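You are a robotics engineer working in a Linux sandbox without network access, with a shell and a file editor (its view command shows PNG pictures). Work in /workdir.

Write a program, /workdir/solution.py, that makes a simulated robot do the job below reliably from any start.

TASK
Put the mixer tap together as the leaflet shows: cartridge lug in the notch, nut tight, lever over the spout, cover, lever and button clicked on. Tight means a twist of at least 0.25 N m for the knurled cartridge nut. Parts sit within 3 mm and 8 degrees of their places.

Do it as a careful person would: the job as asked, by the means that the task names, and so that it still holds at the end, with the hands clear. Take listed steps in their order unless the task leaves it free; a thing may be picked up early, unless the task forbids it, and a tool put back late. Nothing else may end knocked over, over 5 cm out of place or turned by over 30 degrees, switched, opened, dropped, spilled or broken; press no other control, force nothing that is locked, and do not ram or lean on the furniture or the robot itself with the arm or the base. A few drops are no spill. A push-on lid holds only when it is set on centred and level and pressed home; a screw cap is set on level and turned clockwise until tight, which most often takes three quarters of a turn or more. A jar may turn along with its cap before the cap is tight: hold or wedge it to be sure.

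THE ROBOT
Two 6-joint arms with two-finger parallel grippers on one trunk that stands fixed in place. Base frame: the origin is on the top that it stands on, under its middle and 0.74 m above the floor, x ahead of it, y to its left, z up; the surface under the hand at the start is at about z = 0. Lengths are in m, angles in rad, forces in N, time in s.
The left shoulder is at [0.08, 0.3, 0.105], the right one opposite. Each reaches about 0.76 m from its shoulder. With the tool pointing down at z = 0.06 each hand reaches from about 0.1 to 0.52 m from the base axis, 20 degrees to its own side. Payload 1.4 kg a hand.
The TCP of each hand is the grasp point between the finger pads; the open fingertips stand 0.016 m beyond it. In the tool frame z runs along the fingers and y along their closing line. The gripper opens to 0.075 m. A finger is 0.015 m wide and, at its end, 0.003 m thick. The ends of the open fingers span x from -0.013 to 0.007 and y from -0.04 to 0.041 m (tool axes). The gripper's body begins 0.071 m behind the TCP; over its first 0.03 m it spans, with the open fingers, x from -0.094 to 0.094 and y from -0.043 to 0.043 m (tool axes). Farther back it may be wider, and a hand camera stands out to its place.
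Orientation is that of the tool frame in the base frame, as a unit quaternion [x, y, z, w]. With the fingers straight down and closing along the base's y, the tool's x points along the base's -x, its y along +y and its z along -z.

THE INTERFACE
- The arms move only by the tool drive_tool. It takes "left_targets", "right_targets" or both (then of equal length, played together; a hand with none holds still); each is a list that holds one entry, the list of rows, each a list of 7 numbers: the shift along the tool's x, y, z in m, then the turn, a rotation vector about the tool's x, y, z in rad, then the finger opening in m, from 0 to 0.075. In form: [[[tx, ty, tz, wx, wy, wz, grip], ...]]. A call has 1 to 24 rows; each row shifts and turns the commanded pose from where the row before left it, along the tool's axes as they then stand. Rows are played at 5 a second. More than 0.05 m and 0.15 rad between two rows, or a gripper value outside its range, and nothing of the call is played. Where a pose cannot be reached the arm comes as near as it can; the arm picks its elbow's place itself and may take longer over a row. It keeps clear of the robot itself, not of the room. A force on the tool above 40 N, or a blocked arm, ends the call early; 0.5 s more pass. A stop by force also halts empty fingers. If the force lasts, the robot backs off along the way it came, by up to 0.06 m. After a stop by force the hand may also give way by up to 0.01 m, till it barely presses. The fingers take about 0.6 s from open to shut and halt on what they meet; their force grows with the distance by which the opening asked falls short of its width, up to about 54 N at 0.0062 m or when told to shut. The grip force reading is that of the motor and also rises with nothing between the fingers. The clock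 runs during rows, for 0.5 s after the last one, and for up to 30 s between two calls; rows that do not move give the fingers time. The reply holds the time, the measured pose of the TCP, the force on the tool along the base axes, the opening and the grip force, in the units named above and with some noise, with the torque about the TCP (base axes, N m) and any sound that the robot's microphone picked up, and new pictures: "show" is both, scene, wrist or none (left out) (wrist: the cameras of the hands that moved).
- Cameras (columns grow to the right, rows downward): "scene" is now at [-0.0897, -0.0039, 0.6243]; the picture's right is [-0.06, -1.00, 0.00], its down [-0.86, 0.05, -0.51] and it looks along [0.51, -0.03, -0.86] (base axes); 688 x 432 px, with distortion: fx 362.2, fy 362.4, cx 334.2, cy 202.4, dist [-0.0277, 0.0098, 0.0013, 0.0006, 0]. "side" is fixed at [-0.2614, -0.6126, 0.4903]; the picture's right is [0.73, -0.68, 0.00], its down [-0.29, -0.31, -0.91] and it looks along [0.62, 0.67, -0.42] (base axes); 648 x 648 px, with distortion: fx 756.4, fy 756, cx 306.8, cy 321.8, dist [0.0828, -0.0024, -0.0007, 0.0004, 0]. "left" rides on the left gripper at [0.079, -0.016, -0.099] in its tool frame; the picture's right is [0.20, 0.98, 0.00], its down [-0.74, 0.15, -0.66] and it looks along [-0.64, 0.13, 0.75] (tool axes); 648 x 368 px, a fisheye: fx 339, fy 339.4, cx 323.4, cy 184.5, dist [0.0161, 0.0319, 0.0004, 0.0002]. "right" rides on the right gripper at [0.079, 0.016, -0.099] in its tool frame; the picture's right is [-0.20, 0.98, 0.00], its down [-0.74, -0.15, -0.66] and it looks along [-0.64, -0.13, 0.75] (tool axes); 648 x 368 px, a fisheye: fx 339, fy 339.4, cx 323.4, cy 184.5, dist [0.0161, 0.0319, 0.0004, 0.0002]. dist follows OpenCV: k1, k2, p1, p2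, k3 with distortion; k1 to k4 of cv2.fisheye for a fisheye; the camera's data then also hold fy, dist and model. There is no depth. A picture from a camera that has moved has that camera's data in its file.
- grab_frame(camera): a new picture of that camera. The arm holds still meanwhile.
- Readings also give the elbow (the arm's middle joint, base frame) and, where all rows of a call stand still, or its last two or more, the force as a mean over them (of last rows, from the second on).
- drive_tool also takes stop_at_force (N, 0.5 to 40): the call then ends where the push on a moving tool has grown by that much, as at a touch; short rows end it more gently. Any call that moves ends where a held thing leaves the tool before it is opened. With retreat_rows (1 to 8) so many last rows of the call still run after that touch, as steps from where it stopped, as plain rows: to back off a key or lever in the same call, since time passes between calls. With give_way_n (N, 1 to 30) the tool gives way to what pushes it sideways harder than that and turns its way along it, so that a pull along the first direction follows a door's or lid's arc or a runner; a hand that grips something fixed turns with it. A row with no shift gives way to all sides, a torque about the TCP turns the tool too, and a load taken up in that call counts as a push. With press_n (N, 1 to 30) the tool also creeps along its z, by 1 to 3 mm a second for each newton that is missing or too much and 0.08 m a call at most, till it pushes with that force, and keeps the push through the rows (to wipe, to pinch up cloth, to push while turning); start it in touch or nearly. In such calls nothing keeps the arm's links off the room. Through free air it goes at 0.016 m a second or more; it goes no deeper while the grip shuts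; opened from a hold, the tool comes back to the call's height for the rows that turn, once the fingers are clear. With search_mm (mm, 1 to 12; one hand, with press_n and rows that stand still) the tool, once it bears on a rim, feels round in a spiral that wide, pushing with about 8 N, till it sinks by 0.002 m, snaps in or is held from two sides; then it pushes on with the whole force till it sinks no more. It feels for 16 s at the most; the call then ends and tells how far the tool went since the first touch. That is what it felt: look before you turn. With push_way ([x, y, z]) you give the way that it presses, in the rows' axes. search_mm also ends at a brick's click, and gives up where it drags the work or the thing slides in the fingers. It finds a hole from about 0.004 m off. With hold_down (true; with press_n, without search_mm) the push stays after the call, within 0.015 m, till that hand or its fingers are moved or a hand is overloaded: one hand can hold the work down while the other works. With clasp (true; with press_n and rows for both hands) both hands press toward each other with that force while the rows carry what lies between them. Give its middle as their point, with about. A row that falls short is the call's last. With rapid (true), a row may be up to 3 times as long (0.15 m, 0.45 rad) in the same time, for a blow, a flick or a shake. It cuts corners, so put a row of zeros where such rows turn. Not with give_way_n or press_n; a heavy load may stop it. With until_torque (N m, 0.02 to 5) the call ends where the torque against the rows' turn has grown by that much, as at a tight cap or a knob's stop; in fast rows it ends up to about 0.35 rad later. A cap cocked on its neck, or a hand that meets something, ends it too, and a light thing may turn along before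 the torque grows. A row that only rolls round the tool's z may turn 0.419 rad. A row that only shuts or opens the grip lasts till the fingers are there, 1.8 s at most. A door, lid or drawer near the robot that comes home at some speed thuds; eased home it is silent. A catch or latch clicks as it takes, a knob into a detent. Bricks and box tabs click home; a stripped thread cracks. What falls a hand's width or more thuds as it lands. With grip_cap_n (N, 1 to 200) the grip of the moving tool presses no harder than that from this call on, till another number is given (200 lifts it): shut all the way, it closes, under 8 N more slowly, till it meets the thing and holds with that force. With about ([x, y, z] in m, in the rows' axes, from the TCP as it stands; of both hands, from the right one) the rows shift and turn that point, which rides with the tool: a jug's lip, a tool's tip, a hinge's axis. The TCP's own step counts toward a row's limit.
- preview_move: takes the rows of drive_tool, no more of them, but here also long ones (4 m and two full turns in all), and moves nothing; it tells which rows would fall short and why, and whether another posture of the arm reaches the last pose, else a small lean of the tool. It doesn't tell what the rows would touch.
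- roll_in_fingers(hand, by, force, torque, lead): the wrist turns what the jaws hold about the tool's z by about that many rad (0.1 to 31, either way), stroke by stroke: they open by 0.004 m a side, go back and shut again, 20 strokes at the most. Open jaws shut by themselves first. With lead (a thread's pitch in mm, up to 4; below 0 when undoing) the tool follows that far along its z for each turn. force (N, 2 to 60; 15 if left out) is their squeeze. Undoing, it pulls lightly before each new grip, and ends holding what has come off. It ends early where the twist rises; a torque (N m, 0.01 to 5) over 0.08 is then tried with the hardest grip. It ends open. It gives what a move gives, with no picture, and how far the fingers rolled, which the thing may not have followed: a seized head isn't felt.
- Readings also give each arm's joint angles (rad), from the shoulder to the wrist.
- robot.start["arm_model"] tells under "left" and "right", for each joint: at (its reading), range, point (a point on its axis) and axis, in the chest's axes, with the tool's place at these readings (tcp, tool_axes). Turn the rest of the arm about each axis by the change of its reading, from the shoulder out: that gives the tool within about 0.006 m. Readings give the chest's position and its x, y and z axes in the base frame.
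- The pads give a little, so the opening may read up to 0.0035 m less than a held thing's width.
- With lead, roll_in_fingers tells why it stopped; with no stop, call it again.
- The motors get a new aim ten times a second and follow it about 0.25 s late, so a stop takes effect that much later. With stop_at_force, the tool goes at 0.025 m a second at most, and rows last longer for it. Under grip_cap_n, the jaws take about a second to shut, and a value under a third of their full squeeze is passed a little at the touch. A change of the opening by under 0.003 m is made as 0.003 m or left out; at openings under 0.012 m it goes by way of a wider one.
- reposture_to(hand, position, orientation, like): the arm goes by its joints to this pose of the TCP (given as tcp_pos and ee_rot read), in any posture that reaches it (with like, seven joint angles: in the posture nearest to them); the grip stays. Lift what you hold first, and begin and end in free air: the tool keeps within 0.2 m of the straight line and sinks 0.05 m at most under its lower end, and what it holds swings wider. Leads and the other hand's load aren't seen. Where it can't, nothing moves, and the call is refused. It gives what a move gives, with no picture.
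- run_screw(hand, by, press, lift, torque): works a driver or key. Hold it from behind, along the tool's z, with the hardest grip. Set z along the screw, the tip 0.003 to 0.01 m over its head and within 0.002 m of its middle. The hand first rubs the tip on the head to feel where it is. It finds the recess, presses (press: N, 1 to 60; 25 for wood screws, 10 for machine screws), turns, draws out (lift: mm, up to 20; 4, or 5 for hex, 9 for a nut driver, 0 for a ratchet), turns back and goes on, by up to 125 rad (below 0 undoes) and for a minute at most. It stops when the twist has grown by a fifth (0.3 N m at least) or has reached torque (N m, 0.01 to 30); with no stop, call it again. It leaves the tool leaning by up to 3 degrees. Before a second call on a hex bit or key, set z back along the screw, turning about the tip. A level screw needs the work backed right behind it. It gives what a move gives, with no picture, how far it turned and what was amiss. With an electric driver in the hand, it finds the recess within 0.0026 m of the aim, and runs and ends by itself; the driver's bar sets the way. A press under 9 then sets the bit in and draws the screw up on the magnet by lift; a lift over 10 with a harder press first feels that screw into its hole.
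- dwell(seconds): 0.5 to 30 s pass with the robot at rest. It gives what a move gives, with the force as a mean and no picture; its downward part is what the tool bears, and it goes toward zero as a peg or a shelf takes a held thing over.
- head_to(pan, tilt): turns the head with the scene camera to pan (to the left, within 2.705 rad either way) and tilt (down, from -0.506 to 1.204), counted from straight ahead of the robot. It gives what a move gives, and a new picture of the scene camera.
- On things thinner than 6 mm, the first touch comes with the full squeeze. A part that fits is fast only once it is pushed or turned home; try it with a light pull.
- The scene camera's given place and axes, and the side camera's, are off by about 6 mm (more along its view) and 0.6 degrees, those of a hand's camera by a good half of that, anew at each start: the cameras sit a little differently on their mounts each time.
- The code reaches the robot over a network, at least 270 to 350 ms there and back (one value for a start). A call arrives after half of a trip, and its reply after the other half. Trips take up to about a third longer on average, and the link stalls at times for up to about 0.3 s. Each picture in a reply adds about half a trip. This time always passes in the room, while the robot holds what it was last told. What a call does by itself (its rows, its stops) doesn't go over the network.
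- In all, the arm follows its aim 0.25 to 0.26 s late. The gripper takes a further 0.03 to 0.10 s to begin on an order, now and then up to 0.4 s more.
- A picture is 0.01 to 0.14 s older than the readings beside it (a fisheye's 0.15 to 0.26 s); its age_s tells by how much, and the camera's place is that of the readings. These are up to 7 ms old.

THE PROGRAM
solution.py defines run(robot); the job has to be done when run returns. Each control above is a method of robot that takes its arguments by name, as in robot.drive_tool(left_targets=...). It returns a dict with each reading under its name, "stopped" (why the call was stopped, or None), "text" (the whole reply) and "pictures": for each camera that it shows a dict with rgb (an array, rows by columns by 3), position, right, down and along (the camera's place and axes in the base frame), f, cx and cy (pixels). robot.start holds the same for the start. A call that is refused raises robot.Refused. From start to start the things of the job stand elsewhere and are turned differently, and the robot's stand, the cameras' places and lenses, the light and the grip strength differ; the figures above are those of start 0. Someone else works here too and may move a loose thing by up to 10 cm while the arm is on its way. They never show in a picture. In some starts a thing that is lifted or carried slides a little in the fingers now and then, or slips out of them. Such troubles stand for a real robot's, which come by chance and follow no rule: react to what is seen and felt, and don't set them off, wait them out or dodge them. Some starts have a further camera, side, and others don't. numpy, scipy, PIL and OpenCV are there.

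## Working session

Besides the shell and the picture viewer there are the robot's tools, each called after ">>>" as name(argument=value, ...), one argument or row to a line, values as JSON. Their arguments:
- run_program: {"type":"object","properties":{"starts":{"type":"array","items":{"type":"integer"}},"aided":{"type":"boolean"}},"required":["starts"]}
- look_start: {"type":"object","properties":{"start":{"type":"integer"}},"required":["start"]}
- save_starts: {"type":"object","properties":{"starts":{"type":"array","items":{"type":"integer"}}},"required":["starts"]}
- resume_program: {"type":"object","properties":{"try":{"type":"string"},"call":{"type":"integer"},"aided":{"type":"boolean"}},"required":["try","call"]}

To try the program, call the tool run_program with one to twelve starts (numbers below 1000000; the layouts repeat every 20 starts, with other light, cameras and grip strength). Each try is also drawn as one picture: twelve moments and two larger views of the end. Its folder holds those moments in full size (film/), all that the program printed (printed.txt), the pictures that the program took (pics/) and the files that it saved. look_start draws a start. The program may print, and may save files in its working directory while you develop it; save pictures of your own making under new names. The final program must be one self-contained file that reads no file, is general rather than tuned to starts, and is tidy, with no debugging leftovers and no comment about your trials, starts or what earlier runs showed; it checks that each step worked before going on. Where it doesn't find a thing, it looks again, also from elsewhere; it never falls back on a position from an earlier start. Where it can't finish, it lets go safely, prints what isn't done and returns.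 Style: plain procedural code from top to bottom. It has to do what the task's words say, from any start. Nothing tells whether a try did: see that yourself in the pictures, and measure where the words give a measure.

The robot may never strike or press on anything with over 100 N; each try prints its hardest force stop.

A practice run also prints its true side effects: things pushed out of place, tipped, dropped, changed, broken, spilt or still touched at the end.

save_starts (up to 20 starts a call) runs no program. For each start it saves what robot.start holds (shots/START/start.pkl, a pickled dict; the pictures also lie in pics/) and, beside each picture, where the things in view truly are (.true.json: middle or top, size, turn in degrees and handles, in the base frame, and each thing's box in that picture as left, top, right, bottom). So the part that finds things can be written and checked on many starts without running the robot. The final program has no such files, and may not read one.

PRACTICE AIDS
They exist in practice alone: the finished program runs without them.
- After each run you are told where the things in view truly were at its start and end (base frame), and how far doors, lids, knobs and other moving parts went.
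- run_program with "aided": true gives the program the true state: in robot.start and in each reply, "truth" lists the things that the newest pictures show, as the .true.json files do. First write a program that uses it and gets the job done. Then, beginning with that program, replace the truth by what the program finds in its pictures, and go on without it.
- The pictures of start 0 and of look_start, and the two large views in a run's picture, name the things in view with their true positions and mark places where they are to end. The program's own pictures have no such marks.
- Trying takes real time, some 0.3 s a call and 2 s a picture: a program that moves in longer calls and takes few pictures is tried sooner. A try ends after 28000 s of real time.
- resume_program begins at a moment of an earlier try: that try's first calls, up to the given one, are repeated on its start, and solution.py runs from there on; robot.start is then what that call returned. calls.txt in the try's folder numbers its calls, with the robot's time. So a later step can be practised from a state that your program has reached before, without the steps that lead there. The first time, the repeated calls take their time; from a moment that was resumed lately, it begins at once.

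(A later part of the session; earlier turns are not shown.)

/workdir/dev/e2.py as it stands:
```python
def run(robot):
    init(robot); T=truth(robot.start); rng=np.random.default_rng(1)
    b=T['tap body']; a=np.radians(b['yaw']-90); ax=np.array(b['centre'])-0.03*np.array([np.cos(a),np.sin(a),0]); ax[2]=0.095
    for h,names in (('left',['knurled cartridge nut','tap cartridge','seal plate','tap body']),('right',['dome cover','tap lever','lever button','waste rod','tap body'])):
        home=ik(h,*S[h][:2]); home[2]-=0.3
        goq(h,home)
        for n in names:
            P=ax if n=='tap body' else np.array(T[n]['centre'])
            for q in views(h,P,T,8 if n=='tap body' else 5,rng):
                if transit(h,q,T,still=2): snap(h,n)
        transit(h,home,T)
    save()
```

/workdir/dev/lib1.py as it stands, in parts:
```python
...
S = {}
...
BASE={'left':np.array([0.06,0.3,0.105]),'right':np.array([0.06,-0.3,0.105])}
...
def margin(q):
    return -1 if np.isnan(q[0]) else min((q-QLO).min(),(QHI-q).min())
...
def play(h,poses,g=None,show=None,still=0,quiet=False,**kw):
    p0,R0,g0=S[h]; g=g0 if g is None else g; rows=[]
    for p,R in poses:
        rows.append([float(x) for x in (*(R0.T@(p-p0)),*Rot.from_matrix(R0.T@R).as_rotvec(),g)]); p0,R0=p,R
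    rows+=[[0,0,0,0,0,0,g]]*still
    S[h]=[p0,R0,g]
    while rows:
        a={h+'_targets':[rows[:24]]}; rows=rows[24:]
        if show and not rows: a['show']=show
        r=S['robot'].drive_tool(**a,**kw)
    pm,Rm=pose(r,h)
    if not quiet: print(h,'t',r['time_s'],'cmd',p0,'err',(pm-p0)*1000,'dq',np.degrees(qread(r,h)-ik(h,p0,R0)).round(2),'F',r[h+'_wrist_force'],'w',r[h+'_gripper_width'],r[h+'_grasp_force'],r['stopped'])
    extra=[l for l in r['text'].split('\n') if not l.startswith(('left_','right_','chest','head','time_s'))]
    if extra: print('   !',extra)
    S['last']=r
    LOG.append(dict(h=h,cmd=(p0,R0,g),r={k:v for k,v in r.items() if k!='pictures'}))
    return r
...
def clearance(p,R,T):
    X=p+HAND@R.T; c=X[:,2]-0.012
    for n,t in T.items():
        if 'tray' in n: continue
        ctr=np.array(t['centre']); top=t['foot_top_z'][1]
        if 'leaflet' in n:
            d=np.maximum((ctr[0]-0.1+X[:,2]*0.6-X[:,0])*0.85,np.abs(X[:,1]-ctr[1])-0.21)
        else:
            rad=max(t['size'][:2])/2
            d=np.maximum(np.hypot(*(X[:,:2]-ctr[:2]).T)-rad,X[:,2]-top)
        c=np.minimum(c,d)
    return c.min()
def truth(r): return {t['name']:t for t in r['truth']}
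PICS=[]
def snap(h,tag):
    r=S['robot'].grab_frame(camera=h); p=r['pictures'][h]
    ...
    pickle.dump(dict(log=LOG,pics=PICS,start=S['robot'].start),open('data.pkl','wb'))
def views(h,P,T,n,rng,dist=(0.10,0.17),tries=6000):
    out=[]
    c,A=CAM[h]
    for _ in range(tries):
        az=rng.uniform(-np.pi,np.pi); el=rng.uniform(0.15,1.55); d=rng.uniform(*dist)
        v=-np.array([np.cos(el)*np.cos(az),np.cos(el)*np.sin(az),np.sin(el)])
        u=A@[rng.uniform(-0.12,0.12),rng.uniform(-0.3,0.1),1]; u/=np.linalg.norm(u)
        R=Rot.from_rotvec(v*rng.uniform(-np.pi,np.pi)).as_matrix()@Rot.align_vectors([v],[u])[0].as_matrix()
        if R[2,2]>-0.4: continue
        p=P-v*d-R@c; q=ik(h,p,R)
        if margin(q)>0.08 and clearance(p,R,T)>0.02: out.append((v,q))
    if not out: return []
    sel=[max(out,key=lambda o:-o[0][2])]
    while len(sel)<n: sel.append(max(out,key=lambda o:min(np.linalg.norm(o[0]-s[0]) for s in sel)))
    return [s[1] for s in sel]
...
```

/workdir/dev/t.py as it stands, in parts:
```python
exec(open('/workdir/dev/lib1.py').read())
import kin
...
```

>>> run_program(
  starts=[0],
  aided=true,
)

```text
start 0: the program ran to its end; ended at 84 s after 45 calls; force stops 0; side effects: none; picture: runs/004_start0/film.png
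truly, at the start (base frame, m): tap body middle [0.25, -0.007, 0.056], turned -28.0 degrees; seal plate middle [0.185, 0.185, 0.011], turned -90.0 degrees; tap cartridge middle [0.26, 0.253, 0.034], turned -180.0 degrees; waste rod middle [0.36, -0.305, 0.053], turned -90.0 degrees; knurled cartridge nut middle [0.35, 0.19, 0.017], turned -90.0 degrees; dome cover middle [0.345, -0.22, 0.024], turned -90.0 degrees; tap lever middle [0.217, -0.225, 0.021], turned -90.0 degrees; lever button middle [0.21, -0.305, 0.011], turned -90.0 degrees; green lever tray middle [0.27, -0.26, 0.02], turned -90.0 degrees; green cartridge tray middle [0.27, 0.22, 0.006], turned -90.0 degrees; mixer tap leaflet middle [0.517, -0.02, 0.133], turned -90.0 degrees
truly, at the end (base frame, m): tap body middle [0.25, -0.007, 0.056], turned -28.0 degrees; seal plate middle [0.185, 0.185, 0.011], turned -90.0 degrees; tap cartridge middle [0.26, 0.253, 0.034], turned -180.0 degrees; waste rod middle [0.36, -0.305, 0.053], turned -90.0 degrees; knurled cartridge nut middle [0.35, 0.19, 0.017], turned -90.0 degrees; dome cover middle [0.345, -0.22, 0.024], turned -90.0 degrees; tap lever middle [0.217, -0.225, 0.021], turned -90.0 degrees; lever button middle [0.21, -0.305, 0.011], turned -90.0 degrees; green lever tray middle [0.27, -0.26, 0.02], turned -90.0 degrees; mixer tap leaflet middle [0.517, -0.02, 0.133], turned -90.0 degrees; green cartridge tray middle [0.27, 0.22, 0.006], turned -90.0 degrees
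967  -0.6465] dq [ -32.64   -4.17    7.53    7.38   -5.97 -111.83] F [0.3, 0.1, 0.9] w 0.075 0.1 None
   ! ["right joints allow a turn about the tool's z of: [0.0, -1.745]"]
right t 67.4 cmd [ 0.1999 -0.319   0.0618] err [-6.3426 12.3968 10.9041] dq [  10.87  -18.8     4.58   -4.72  -34.69 -162.23] F [0.7, -0.6, 1.7] w 0.075 0.1 None
   ! ["right joints allow a turn about the tool's z of: [0.0, -1.396]"]
right t 69.4 cmd [ 0.1999 -0.319   0.0618] err [-6.3426 12.1968 10.7041] dq [  10.87  -18.8     4.69   -4.72  -34.8  -162.12] F [0.7, -1.4, 1.3] w 0.075 0.2 None
   ! ["right joints allow a turn about the tool's z of: [0.0, -1.396]"]
right t 71.9 cmd [ 0.3301 -0.3426  0.0767] err [-136.6926   35.8949   -4.4329] dq [ 18.32 -53.51  21.67   6.35 -47.21 -22.09] F [0.9, -0.8, 1.0] w 0.075 0.2 None
   ! ["right hand out of reach, approached as far as the arm can: row 1 (row 1: the arm would meet the robot's body; short by 0.017 m and 0.122 rad)", "right joints allow a turn about the tool's z of: [0.0, -1.396]"]
right t 73.5 cmd [ 0.3238 -0.3268  0.0686] err [-130.3792   20.1335    3.6149] dq [ 20.93 -47.97   3.77  27.86 -60.64 -12.96] F [0.0, -0.5, 1.3] w 0.075 0.1 None
   ! ["right hand out of reach, approached as far as the arm can: row 1 (row 1: the arm would meet the robot's body; short by 0.007 m and 0.105 rad)", "right joints allow a turn about the tool's z of: [0.0, -1.396]"]
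right t 75.9 cmd [ 0.3301 -0.3426  0.0767] err [-124.9926   34.9949    1.4671] dq [ 30.93 -37.12  11.18  13.06 -56.78 -31.6 ] F [-1.8, -0.9, -0.7] w 0.075 0.1 None
   ! ["right joints allow a turn about the tool's z of: [0.524, -3.84]"]
right t 78.0 cmd [ 0.3301 -0.3426  0.0767] err [-124.7926   34.9949    1.5671] dq [ 30.93 -37.12  11.18  13.06 -56.78 -31.72] F [-2.0, -0.9, -0.9] w 0.075 0.0 None
   ! ["right joints allow a turn about the tool's z of: [0.524, -3.84]"]
right t 79.9 cmd [ 0.3301 -0.3426  0.0767] err [-124.9926   34.9949    1.7671] dq [ 30.93 -37.12  11.07  13.17 -56.78 -31.72] F [-1.2, -0.4, -1.7] w 0.075 0.1 None
   ! ["right joints allow a turn about the tool's z of: [0.524, -3.84]"]
right t 83.7 cmd [ 0.4555 -0.2932  0.1915] err [-178.9023   -9.6398  -98.2145] dq [ 11.65 -14.43  49.03   5.13 -31.42 -71.02] F [-2.1, -0.6, -0.8] w 0.075 0.1 None
   ! ['right hand out of reach, approached as far as the arm can: row 8 (row 8: joint 4 at its end (1 is at the shoulder); short by 0.015 m and 0.122 rad)', "right joints allow a turn about the tool's z of: [0.175, -3.316]"]
```

```bash
cd /workdir; grep -v "joints allow a turn about the tool's z of: \[[-0-9., ]*\]\"\]$" runs/004_start0/printed.txt | cut -c1-200 | head -30;  grep "out of reach" runs/004_start0/printed.txt | cut -c1-200; ls runs/004_start0/pics
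```

```text
left t 1.5 cmd [0.4574 0.2926 0.1843] err [-1.1622  0.383  -2.891 ] dq [ 0.05 -0.13  0.85 -0.4   0.02 -0.05] F [-0.9, -0.7, -1.3] w 0.075 0.0 None
left t 7.1 cmd [0.3363 0.1833 0.0707] err [-1.1908 -0.5378 -3.7199] dq [ 0.35  1.18 -0.71  0.6  -1.14  0.82] F [2.9, -1.3, 0.3] w 0.075 0.0 None
left t 11.5 cmd [0.3381 0.1869 0.0689] err [ 1.277  1.887 -1.759] dq [-0.13  1.02 -0.76  0.68  0.86 -0.91] F [2.1, -0.1, 0.7] w 0.075 0.0 None
left t 16.8 cmd [0.3639 0.1986 0.0669] err [-2.4801  1.5361  0.9661] dq [ 0.61 -1.03  1.29 -0.91 -0.72 -1.2 ] F [-3.0, 1.4, -0.9] w 0.075 0.1 None
left t 22.8 cmd [0.367  0.1828 0.0701] err [-7.0078  2.4843  0.8922] dq [ 0.27 -0.66  0.66  0.94 -0.87  1.02] F [-2.7, 1.6, -0.4] w 0.075 0.1 None
left t 26.1 cmd [0.3383 0.189  0.0695] err [ 4.9688 -1.2053 -1.2147] dq [-0.18  1.1  -0.75 -0.42  0.66  0.9 ] F [2.2, -0.9, -0.1] w 0.075 0.0 None
left t 32.0 cmd [0.1943 0.1707 0.0633] err [ 0.4188 -0.5604  4.3366] dq [ 0.45 -0.74 -0.48  0.57 -0.81 -1.01] F [-0.9, 0.8, 0.7] w 0.075 0.0 None
left t 36.0 cmd [0.1696 0.1766 0.0593] err [ 1.1765 -5.8659  0.4308] dq [ 0.33  0.69 -0.72 -0.75 -0.98 -0.89] F [0.3, -0.8, 0.0] w 0.075 0.0 None
left t 43.3 cmd [0.1901 0.1811 0.0584] err [-0.6034  2.7687 -3.2191] dq [-0.35 -0.45  1.15 -0.95  0.7   0.85] F [-1.3, -0.1, -1.3] w 0.075 0.0 None
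left t 46.9 cmd [0.1766 0.1883 0.0583] err [ 3.3246 11.2315  3.2263] dq [ -2.35   7.74  -5.22   6.92  -0.53 -25.96] F [0.7, -0.1, 1.0] w 0.075 0.0 None
left t 48.5 cmd [0.2003 0.1845 0.0651] err [-20.7688  14.1552  -3.554 ] dq [-16.18  -6.64   3.19  -1.23  -4.15 -89.64] F [1.5, -1.2, 1.2] w 0.075 0.0 None
left t 52.3 cmd [0.4574 0.2926 0.1843] err [-270.9622 -344.117    41.809 ] dq [-72.31 -16.    13.86  -8.25  -1.07 -32.82] F [-1.1, 1.8, -2.7] w 0.075 0.0 None
right t 53.8 cmd [ 0.4555 -0.2932  0.1915] err [-2.1023 -0.3398 -5.0145] dq [-0.03 -0.16  1.42 -0.48 -0.14 -0.03] F [-1.7, -0.2, -1.1] w 0.075 0.1 None
right t 59.5 cmd [ 0.1881 -0.3068  0.0627] err [0.8801 0.215  8.3925] dq [ 0.42  1.77 -2.51  1.51  0.07  3.8 ] F [1.5, 0.3, 1.3] w 0.075 0.0 None
right t 61.3 cmd [ 0.1999 -0.319   0.0618] err [-7.7426 11.3968  9.2041] dq [  11.16  -18.8     4.8    -4.84  -35.49 -161.66] F [1.0, -0.1, 0.9] w 0.075 0.0 None
right t 64.3 cmd [ 0.2118 -0.3101  0.0648] err [-20.4131 -17.8967  -0.6465] dq [ -32.64   -4.17    7.53    7.38   -5.97 -111.83] F [0.3, 0.1, 0.9] w 0.075 0.1 None
right t 67.4 cmd [ 0.1999 -0.319   0.0618] err [-6.3426 12.3968 10.9041] dq [  10.87  -18.8     4.58   -4.72  -34.69 -162.23] F [0.7, -0.6, 1.7] w 0.075 0.1 None
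right t 69.4 cmd [ 0.1999 -0.319   0.0618] err [-6.3426 12.1968 10.7041] dq [  10.87  -18.8     4.69   -4.72  -34.8  -162.12] F [0.7, -1.4, 1.3] w 0.075 0.2 None
right t 71.9 cmd [ 0.3301 -0.3426  0.0767] err [-136.6926   35.8949   -4.4329] dq [ 18.32 -53.51  21.67   6.35 -47.21 -22.09] F [0.9, -0.8, 1.0] w 0.075 0.2 None
right t 73.5 cmd [ 0.3238 -0.3268  0.0686] err [-130.3792   20.1335    3.6149] dq [ 20.93 -47.97   3.77  27.86 -60.64 -12.96] F [0.0, -0.5, 1.3] w 0.075 0.1 None
right t 75.9 cmd [ 0.3301 -0.3426  0.0767] err [-124.9926   34.9949    1.4671] dq [ 30.93 -37.12  11.18  13.06 -56.78 -31.6 ] F [-1.8, -0.9, -0.7] w 0.075 0.1 None
right t 78.0 cmd [ 0.3301 -0.3426  0.0767] err [-124.7926   34.9949    1.5671] dq [ 30.93 -37.12  11.18  13.06 -56.78 -31.72] F [-2.0, -0.9, -0.9] w 0.075 0.0 None
right t 79.9 cmd [ 0.3301 -0.3426  0.0767] err [-124.9926   34.9949    1.7671] dq [ 30.93 -37.12  11.07  13.17 -56.78 -31.72] F [-1.2, -0.4, -1.7] w 0.075 0.1 None
right t 83.7 cmd [ 0.4555 -0.2932  0.1915] err [-178.9023   -9.6398  -98.2145] dq [ 11.65 -14.43  49.03   5.13 -31.42 -71.02] F [-2.1, -0.6, -0.8] w 0.075 0.1 None
   ! ["left hand out of reach, approached as far as the arm can: row 11 (row 11: the arm would meet the robot's body; short by 0.001 m and 0.07 rad)", "left joints allow a turn about the tool's z of: 
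   ! ["left hand out of reach, approached as far as the arm can: row 1 (row 1: the arm would meet the robot's body; short by 0.001 m and 0.122 rad)", "left joints allow a turn about the tool's z of: [
   ! ["right hand out of reach, approached as far as the arm can: row 13 (row 13: the arm would meet the robot's body; short by 0.008 m and 0.035 rad)", "right joints allow a turn about the tool's z o
   ! ["right hand out of reach, approached as far as the arm can: row 1 (row 1: the arm would meet the robot's body; short by 0.005 m and 0.105 rad)", "right joints allow a turn about the tool's z of:
   ! ["right hand out of reach, approached as far as the arm can: row 1 (row 1: the arm would meet the robot's body; short by 0.017 m and 0.122 rad)", "right joints allow a turn about the tool's z of:
   ! ["right hand out of reach, approached as far as the arm can: row 1 (row 1: the arm would meet the robot's body; short by 0.007 m and 0.105 rad)", "right joints allow a turn about the tool's z of:
   ! ['right hand out of reach, approached as far as the arm can: row 8 (row 8: joint 4 at its end (1 is at the shoulder); short by 0.015 m and 0.122 rad)', "right joints allow a turn about the tool's
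000_left.json
000_left.png
000_right.json
000_right.png
000_scene.json
000_scene.png
000_side.json
000_side.png
004_left.json
004_left.png
006_left.json
006_left.png
009_left.json
009_left.png
012_left.json
012_left.png
014_left.json
014_left.png
017_left.json
017_left.png
019_left.json
019_left.png
023_left.json
023_left.png
025_left.json
025_left.png
028_left.json
028_left.png
034_right.json
034_right.png
036_right.json
036_right.png
038_right.json
038_right.png
041_right.json
041_right.png
043_right.json
043_right.png
046_right.json
046_right.png
048_right.json
048_right.png
051_right.json
051_right.png
053_right.json
053_right.png
055_right.json
055_right.png
```

```bash
cd /workdir; cat > dev/sheet.py <<'EOF'
import cv2,numpy as np,pickle,sys
def proj(p,X):
    X=np.atleast_2d(X)-p['position']; c=np.c_[X@p['right'],X@p['down'],X@p['along']]
    k=p['dist']; r=np.hypot(c[:,0],c[:,1])
    if p['model']=='fisheye':
        t=np.arctan2(r,c[:,2]); s=t*(1+k[0]*t**2+k[1]*t**4+k[2]*t**6+k[3]*t**8)/r
    else:
        r2=(r/c[:,2])**2; s=(1+k[0]*r2+k[1]*r2**2)/c[:,2]
    return np.c_[p['cx']+p['f']*s*c[:,0],p['cy']+p['fy']*s*c[:,1]]
def tile(ims,cols):
    ims=list(ims)
    while len(ims)%cols: ims.append(np.zeros_like(ims[0]))
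    return np.vstack([np.hstack(ims[i:i+cols]) for i in range(0,len(ims),cols)])
def crop(p,X,half=100,out=400,flip=True):
    u=proj(p,X)[0]; im=p['rgb'][:,:,::-1]; s=out/(2*half)*(-1 if flip else 1)
    M=np.array([[s,0,out/2-s*u[0]],[0,s,out/2-s*u[1]]])
    return cv2.warpAffine(im,M,(out,out),flags=cv2.INTER_CUBIC)
if __name__=='__main__':
    D=pickle.load(open(sys.argv[1]+'/data.pkl','rb')); T={t['name']:t for t in D['start']['truth']}
    ims=[]
    for i,x in enumerate(D['pics']):
        if len(sys.argv)>2 and not any(a in x['tag'] for a in sys.argv[2].split(',')): continue
        X=np.array(T[x['tag']]['centre'])
        if x['tag']=='tap body':
            a=np.radians(T['tap body']['yaw']-90); X=X-0.03*np.array([np.cos(a),np.sin(a),0]); X[2]=0.09
        im=crop(x['pic'],X,int(sys.argv[3]) if len(sys.argv)>3 else 100)
        cv2.putText(im,str(i),(5,20),0,0.7,(0,255,255),2); cv2.circle(im,(200,200),2,(255,0,255),-1); ims.append(im)
    cv2.imwrite('/workdir/pics/m.png',tile(ims,4))
EOF
python3 dev/sheet.py runs/004_start0 nut,seal 90
```

```text
(no output)
```

View /workdir/pics/m.png

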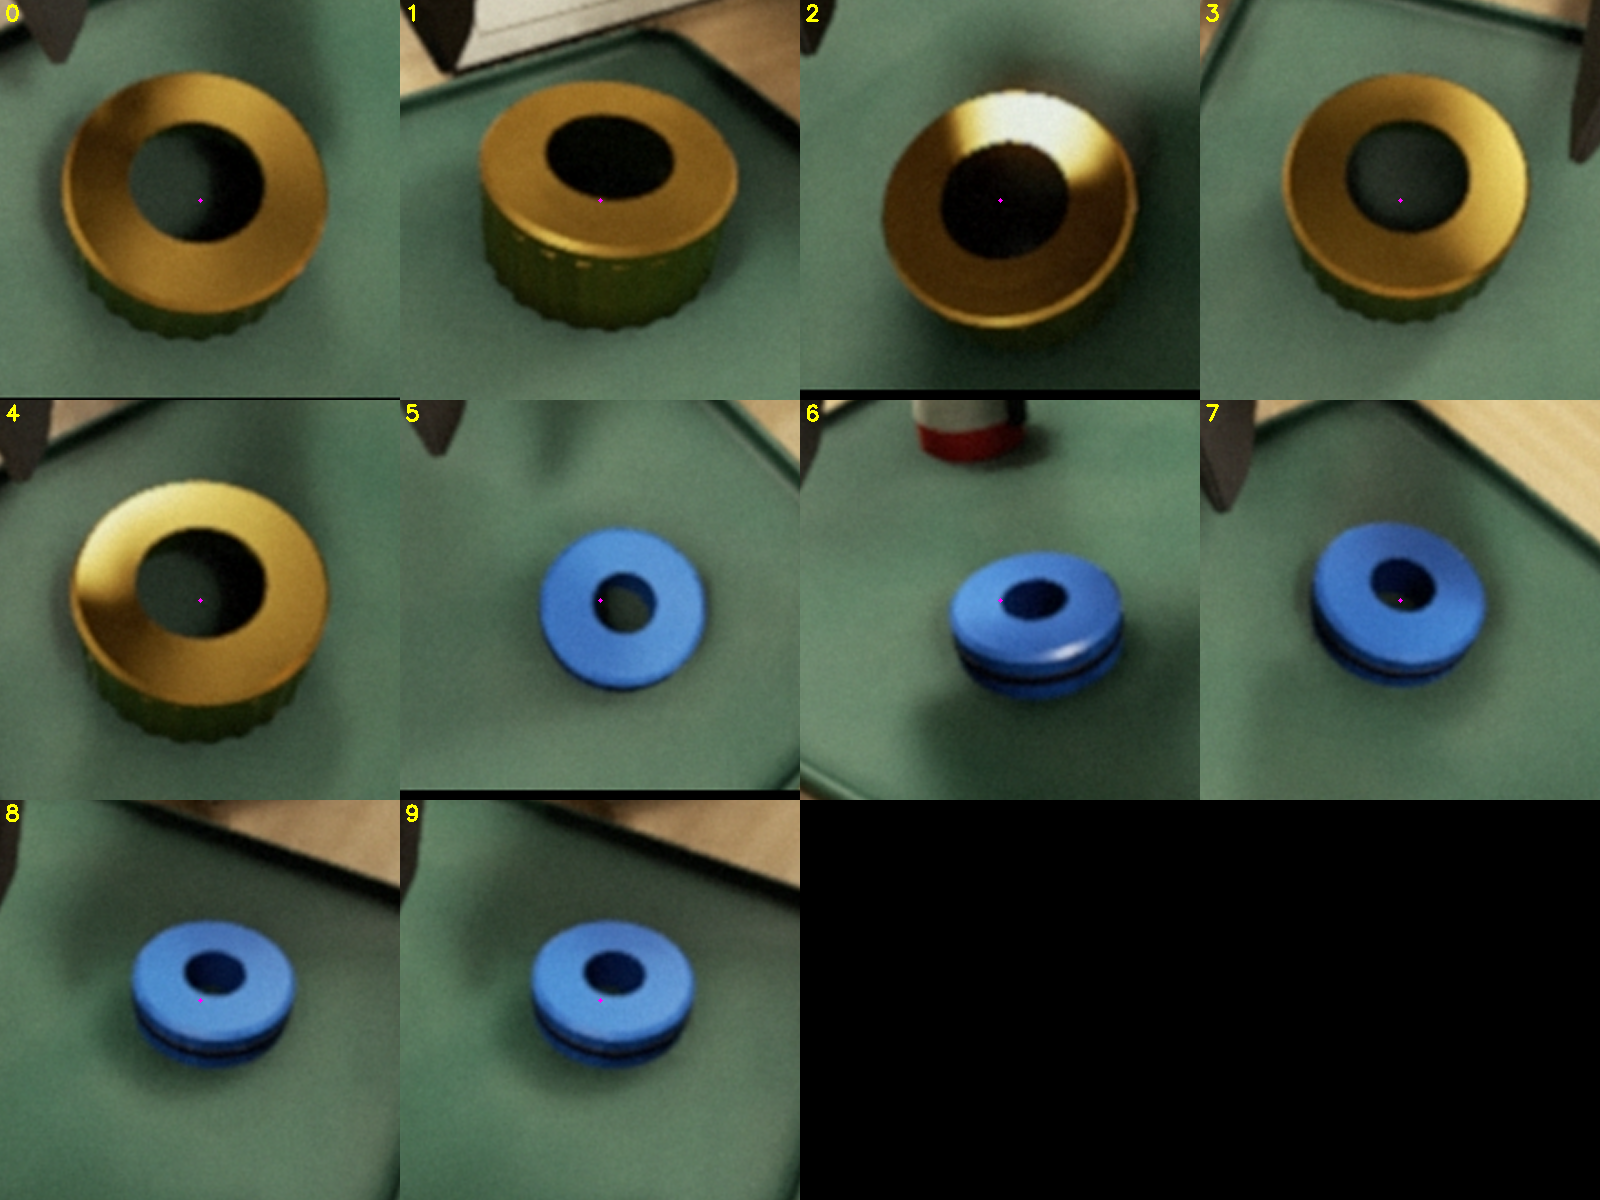

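```bash
cd /workdir; python3 - <<'EOF'
s=open('dev/lib1.py').read()
s=s.replace("""    if extra: print('   !',extra)
""","""    extra=[l for l in extra if 'joints allow' not in l]
    if extra: print('   !',extra)
    if r['stopped'] or 'out of reach' in r['text']: S[h]=[pm,Rm,g]
""")
s=s.replace("""    return c.min()
def truth""","""    for b in BASE.values(): c=np.minimum(c,np.hypot(*(X[:,:2]-b[:2]).T)-0.10)
    c=np.minimum(c,np.hypot(*(X[:,:2]-[0.03,0]).T)-0.09)
    return c.min()
def truth""")
s=s.replace("dist=(0.10,0.17),tries=6000","dist=(0.13,0.21),tries=9000")
s=s.replace("if margin(q)>0.08 and clearance(p,R,T)>0.02:","if margin(q)>0.08 and q[2]<2.2 and clearance(p,R,T)>0.02:")
s=s.replace("""            rad=max(t['size'][:2])/2
""","""            rad=max(t['size'][:2])/2
            if n=='tap body':
                a=np.radians(t['yaw']-90); u=np.array([np.cos(a),np.sin(a)]); Y=X[:,:2]-ctr[:2]; s=Y@u; w=np.abs(Y@[-u[1],u[0]])
                c=np.minimum(c,np.maximum(np.maximum(np.abs(s)-0.09,w-0.08),X[:,2]-0.025))
                c=np.minimum(c,np.maximum(np.maximum(np.abs(s)-0.09,w-0.03),X[:,2]-0.085))
                ctr=ctr-0.03*np.r_[u,0]; rad=0.04
""")
open('dev/lib1.py','w').write(s)
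s=open('dev/e2.py').read()
s=s.replace("'knurled cartridge nut','tap cartridge','seal plate','tap body'","'tap cartridge','tap body'").replace("8 if n=='tap body' else 5","8 if n in ('tap body','tap cartridge','tap lever') else 4")
open('dev/e2.py','w').write(s)
EOF
cat dev/lib1.py dev/e2.py > solution.py
```

```text
(no output)
```

>>> run_program(
  starts=[0],
  aided=true,
)

```text
start 0: the program ran to its end; ended at 248 s after 100 calls; force stops 0; side effects: none; picture: runs/005_start0/film.png
truly, at the start (base frame, m): tap body middle [0.25, -0.007, 0.056], turned -28.0 degrees; seal plate middle [0.185, 0.185, 0.011], turned -90.0 degrees; tap cartridge middle [0.26, 0.253, 0.034], turned -180.0 degrees; waste rod middle [0.36, -0.305, 0.053], turned -90.0 degrees; knurled cartridge nut middle [0.35, 0.19, 0.017], turned -90.0 degrees; dome cover middle [0.345, -0.22, 0.024], turned -90.0 degrees; tap lever middle [0.217, -0.225, 0.021], turned -90.0 degrees; lever button middle [0.21, -0.305, 0.011], turned -90.0 degrees; green lever tray middle [0.27, -0.26, 0.02], turned -90.0 degrees; green cartridge tray middle [0.27, 0.22, 0.006], turned -90.0 degrees; mixer tap leaflet middle [0.517, -0.02, 0.133], turned -90.0 degrees
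truly, at the end (base frame, m): tap body middle [0.25, -0.007, 0.056], turned -28.0 degrees; seal plate middle [0.185, 0.185, 0.011], turned -90.0 degrees; tap cartridge middle [0.26, 0.253, 0.034], turned -180.0 degrees; waste rod middle [0.36, -0.305, 0.053], turned -90.0 degrees; knurled cartridge nut middle [0.35, 0.19, 0.017], turned -90.0 degrees; dome cover middle [0.345, -0.22, 0.024], turned -90.0 degrees; tap lever middle [0.217, -0.225, 0.021], turned -90.0 degrees; lever button middle [0.21, -0.305, 0.011], turned -90.0 degrees; green lever tray middle [0.27, -0.26, 0.02], turned -90.0 degrees; green cartridge tray middle [0.27, 0.22, 0.006], turned -90.0 degrees; mixer tap leaflet middle [0.517, -0.02, 0.133], turned -90.0 degrees
 -0.1709] dq [ 0.16 -0.99 -0.38 -1.48 -0.87 -1.2 ] F [0.7, -0.4, 1.1] w 0.075 0.1 None
right t 168.9 cmd [ 0.2197 -0.3419  0.0801] err [ 0.7087 -1.1694 -0.6533] dq [ 0.6   0.68 -0.48 -0.12 -0.85 -1.21] F [2.9, 0.0, 0.6] w 0.075 0.1 None
right t 172.7 cmd [ 0.259  -0.3428  0.0653] err [-0.9991  1.863  -0.7525] dq [-0.09  1.11 -0.77  0.84  1.03 -1.03] F [2.5, -0.2, 0.7] w 0.075 0.1 None
right t 182.0 cmd [ 0.2465 -0.3238  0.0664] err [ 5.1047 -2.8336  1.1108] dq [ 0.43 -0.59 -0.4  -1.12 -0.86  1.  ] F [-0.3, 1.2, 0.2] w 0.075 0.1 None
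right t 191.7 cmd [ 0.3685 -0.2788  0.1355] err [-1.6548  0.2049  4.4947] dq [-0.38 -0.58 -0.98  0.92  1.22 -1.12] F [-0.5, -1.2, 1.5] w 0.075 0.1 None
right t 197.7 cmd [ 0.3509 -0.2407  0.0876] err [-1.86    4.5732  3.92  ] dq [ 0.32 -0.92 -0.57  0.46  1.48  0.89] F [-0.8, -0.6, 1.5] w 0.075 0.0 None
right t 204.2 cmd [ 0.3146 -0.3426  0.0771] err [-0.863  -0.9703  3.5047] dq [ 0.43 -0.63 -0.7   0.62 -1.24 -0.93] F [0.1, 0.5, 1.0] w 0.075 0.0 None
right t 208.1 cmd [ 0.3051 -0.2992  0.0768] err [-9.2552  0.2095 -7.981 ] dq [-0.53  1.23  0.97  0.75  0.89  0.89] F [0.1, -0.4, -1.9] w 0.075 0.1 None
right t 213.3 cmd [0.2733 0.0128 0.1766] err [-3.0678 -6.5417 -4.2138] dq [-0.17 -0.94  1.21  0.51 -1.16  0.82] F [-1.2, -0.8, -1.2] w 0.075 0.1 None
right t 220.8 cmd [ 0.2999 -0.0427  0.1419] err [ 0.3165 -0.5062 -0.6146] dq [ 0.53  0.26 -0.59  0.44 -1.37 -1.03] F [0.4, 1.3, 1.3] w 0.075 0.0 None
right t 224.8 cmd [ 0.2212 -0.002   0.1539] err [-3.8609 -6.9387 -1.9154] dq [-0.24 -0.67  1.    0.82  0.87  0.96] F [-1.5, -1.9, -1.9] w 0.075 0.1 None
right t 229.0 cmd [ 0.2937 -0.0226  0.152 ] err [-0.618  -1.762  -4.1833] dq [ 0.17 -0.64  0.75 -1.11 -1.52  0.42] F [-1.5, -0.2, -1.1] w 0.075 0.0 None
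right t 232.6 cmd [0.3    0.0029 0.1572] err [ 0.7648 -1.5418  7.8502] dq [-0.24 -0.74 -0.74  0.69 -0.07  1.08] F [0.5, -1.4, 1.4] w 0.075 0.1 None
right t 236.9 cmd [0.2452 0.0159 0.1801] err [-0.6507  0.1255  2.8914] dq [-0.44 -1.15  1.16 -1.08  0.88 -0.73] F [-2.1, -3.1, -2.6] w 0.075 0.0 None
right t 240.6 cmd [ 0.2682 -0.0486  0.147 ] err [ 0.9851  0.7254 -4.9254] dq [ 0.49  1.16 -0.74  0.72 -1.62 -1.  ] F [2.0, 0.9, 0.3] w 0.075 0.0 None
right t 244.0 cmd [ 0.2304 -0.0046  0.1489] err [ 1.3455  0.199  -0.4771] dq [-0.38  1.18 -0.65  0.74  1.1   0.81] F [2.9, 0.3, -0.2] w 0.075 0.1 None
right t 247.5 cmd [ 0.4555 -0.2932  0.1915] err [2.0977 8.5602 2.9855] dq [ 0.25 -1.13  1.31 -1.8   1.81 -2.72] F [-3.5, -0.2, -2.6] w 0.075 0.1 None
```

```bash
cd /workdir; grep '!' runs/005_start0/printed.txt | cut -c1-160; python3 dev/sheet.py runs/005_start0 "tap body" 100; cp pics/m.png pics/m2.png;  python3 dev/sheet.py runs/005_start0 "cartridge" 70
```

```text
(no output)
```

View /workdir/pics/m.png

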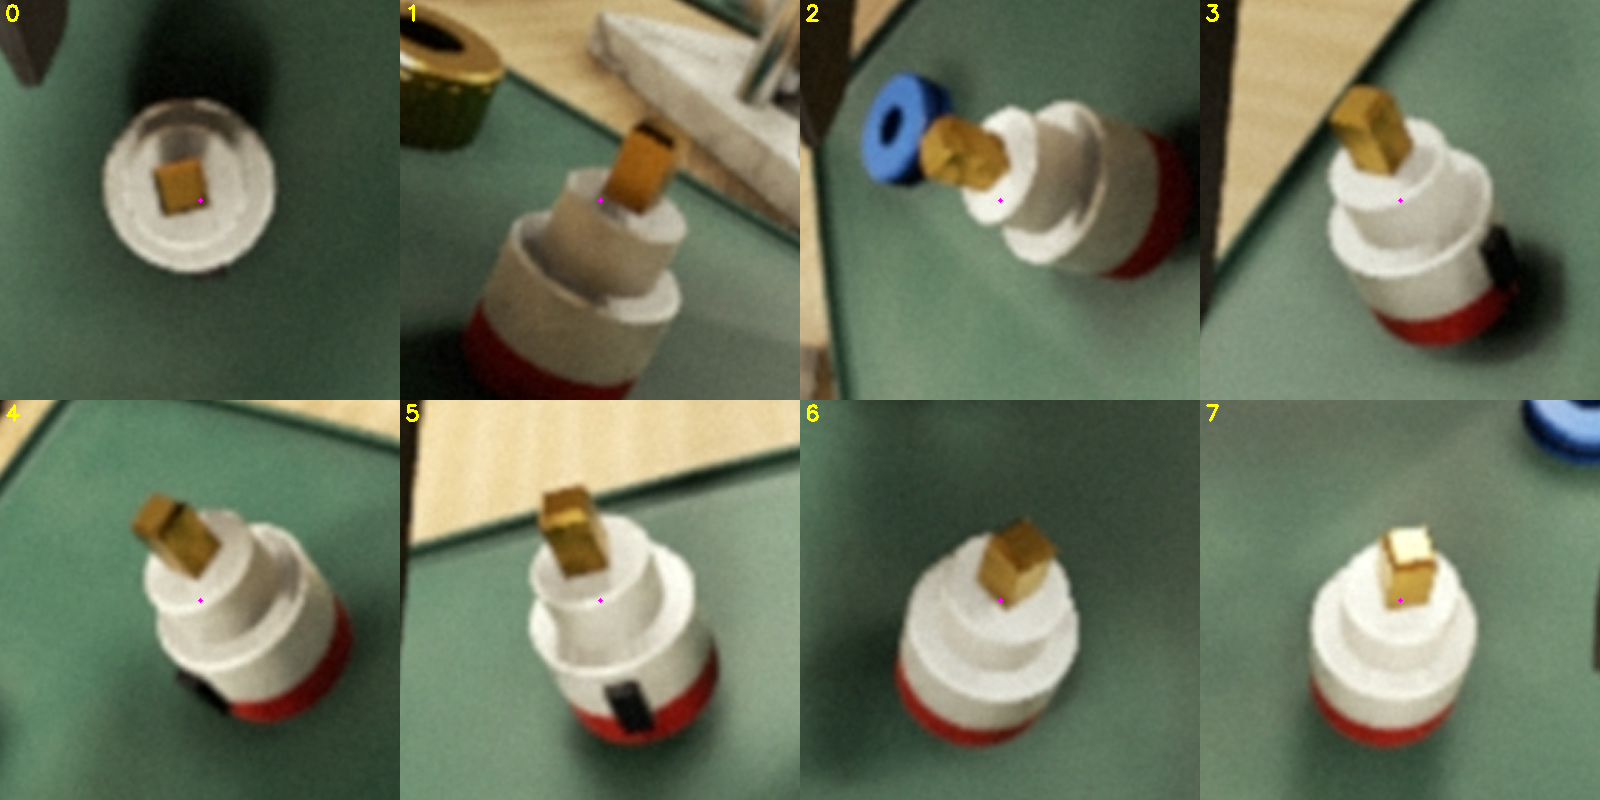

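View /workdir/pics/m2.png

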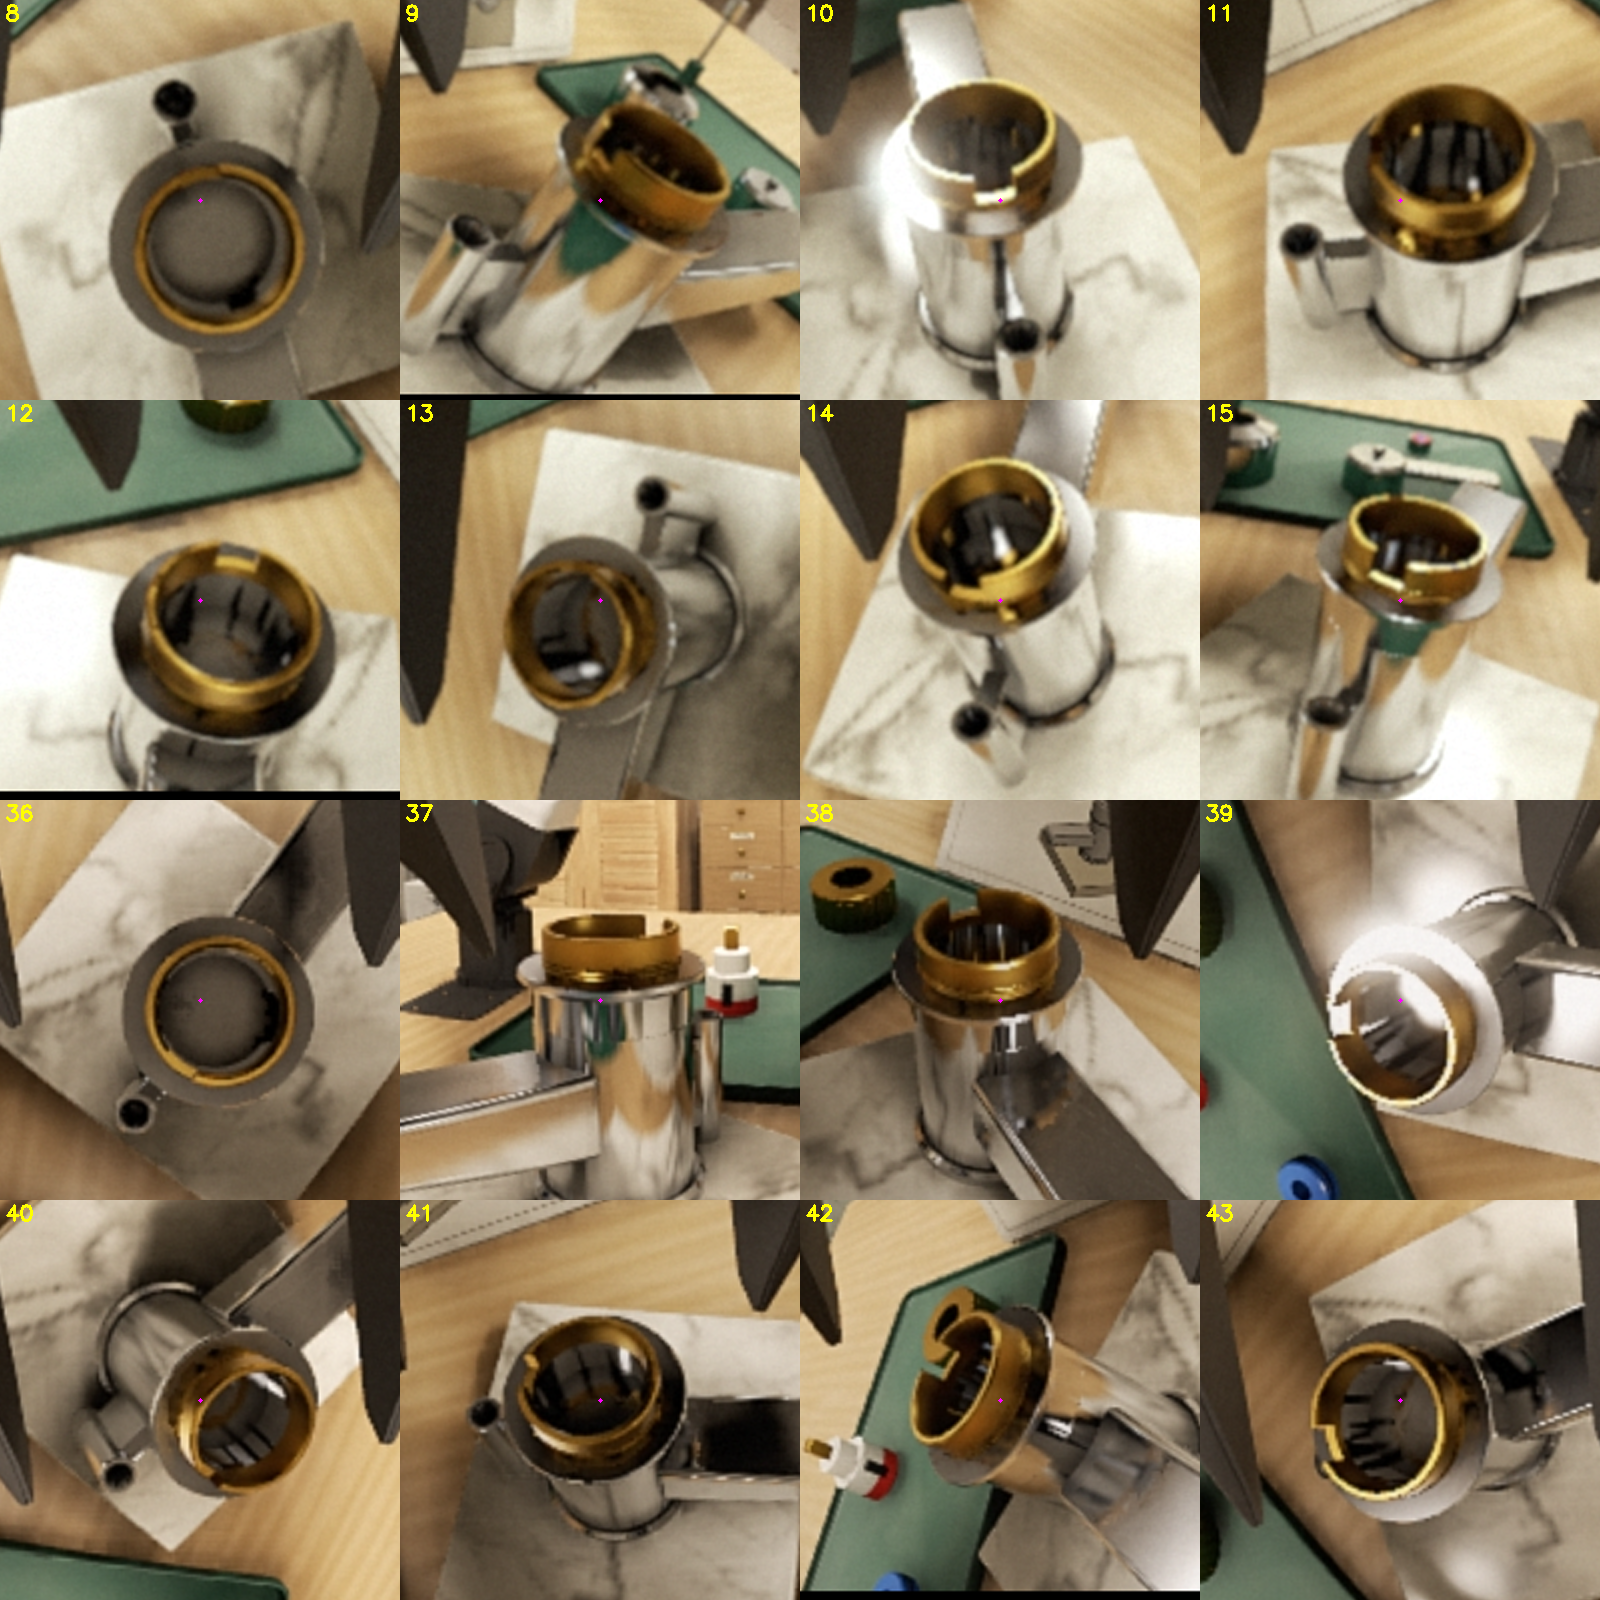

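```bash
cd /workdir; python3 dev/sheet.py runs/005_start0 "dome,tap lever" 100; cp pics/m.png pics/m2.png;  python3 dev/sheet.py runs/005_start0 "button" 40; cp pics/m.png pics/m3.png; python3 dev/sheet.py runs/005_start0 "rod" 120; python3 -c "
import cv2,numpy as np
cv2.imwrite('pics/m.png',np.vstack([cv2.imread('pics/m3.png'),cv2.imread('pics/m.png')]))"
```

```text
(no output)
```

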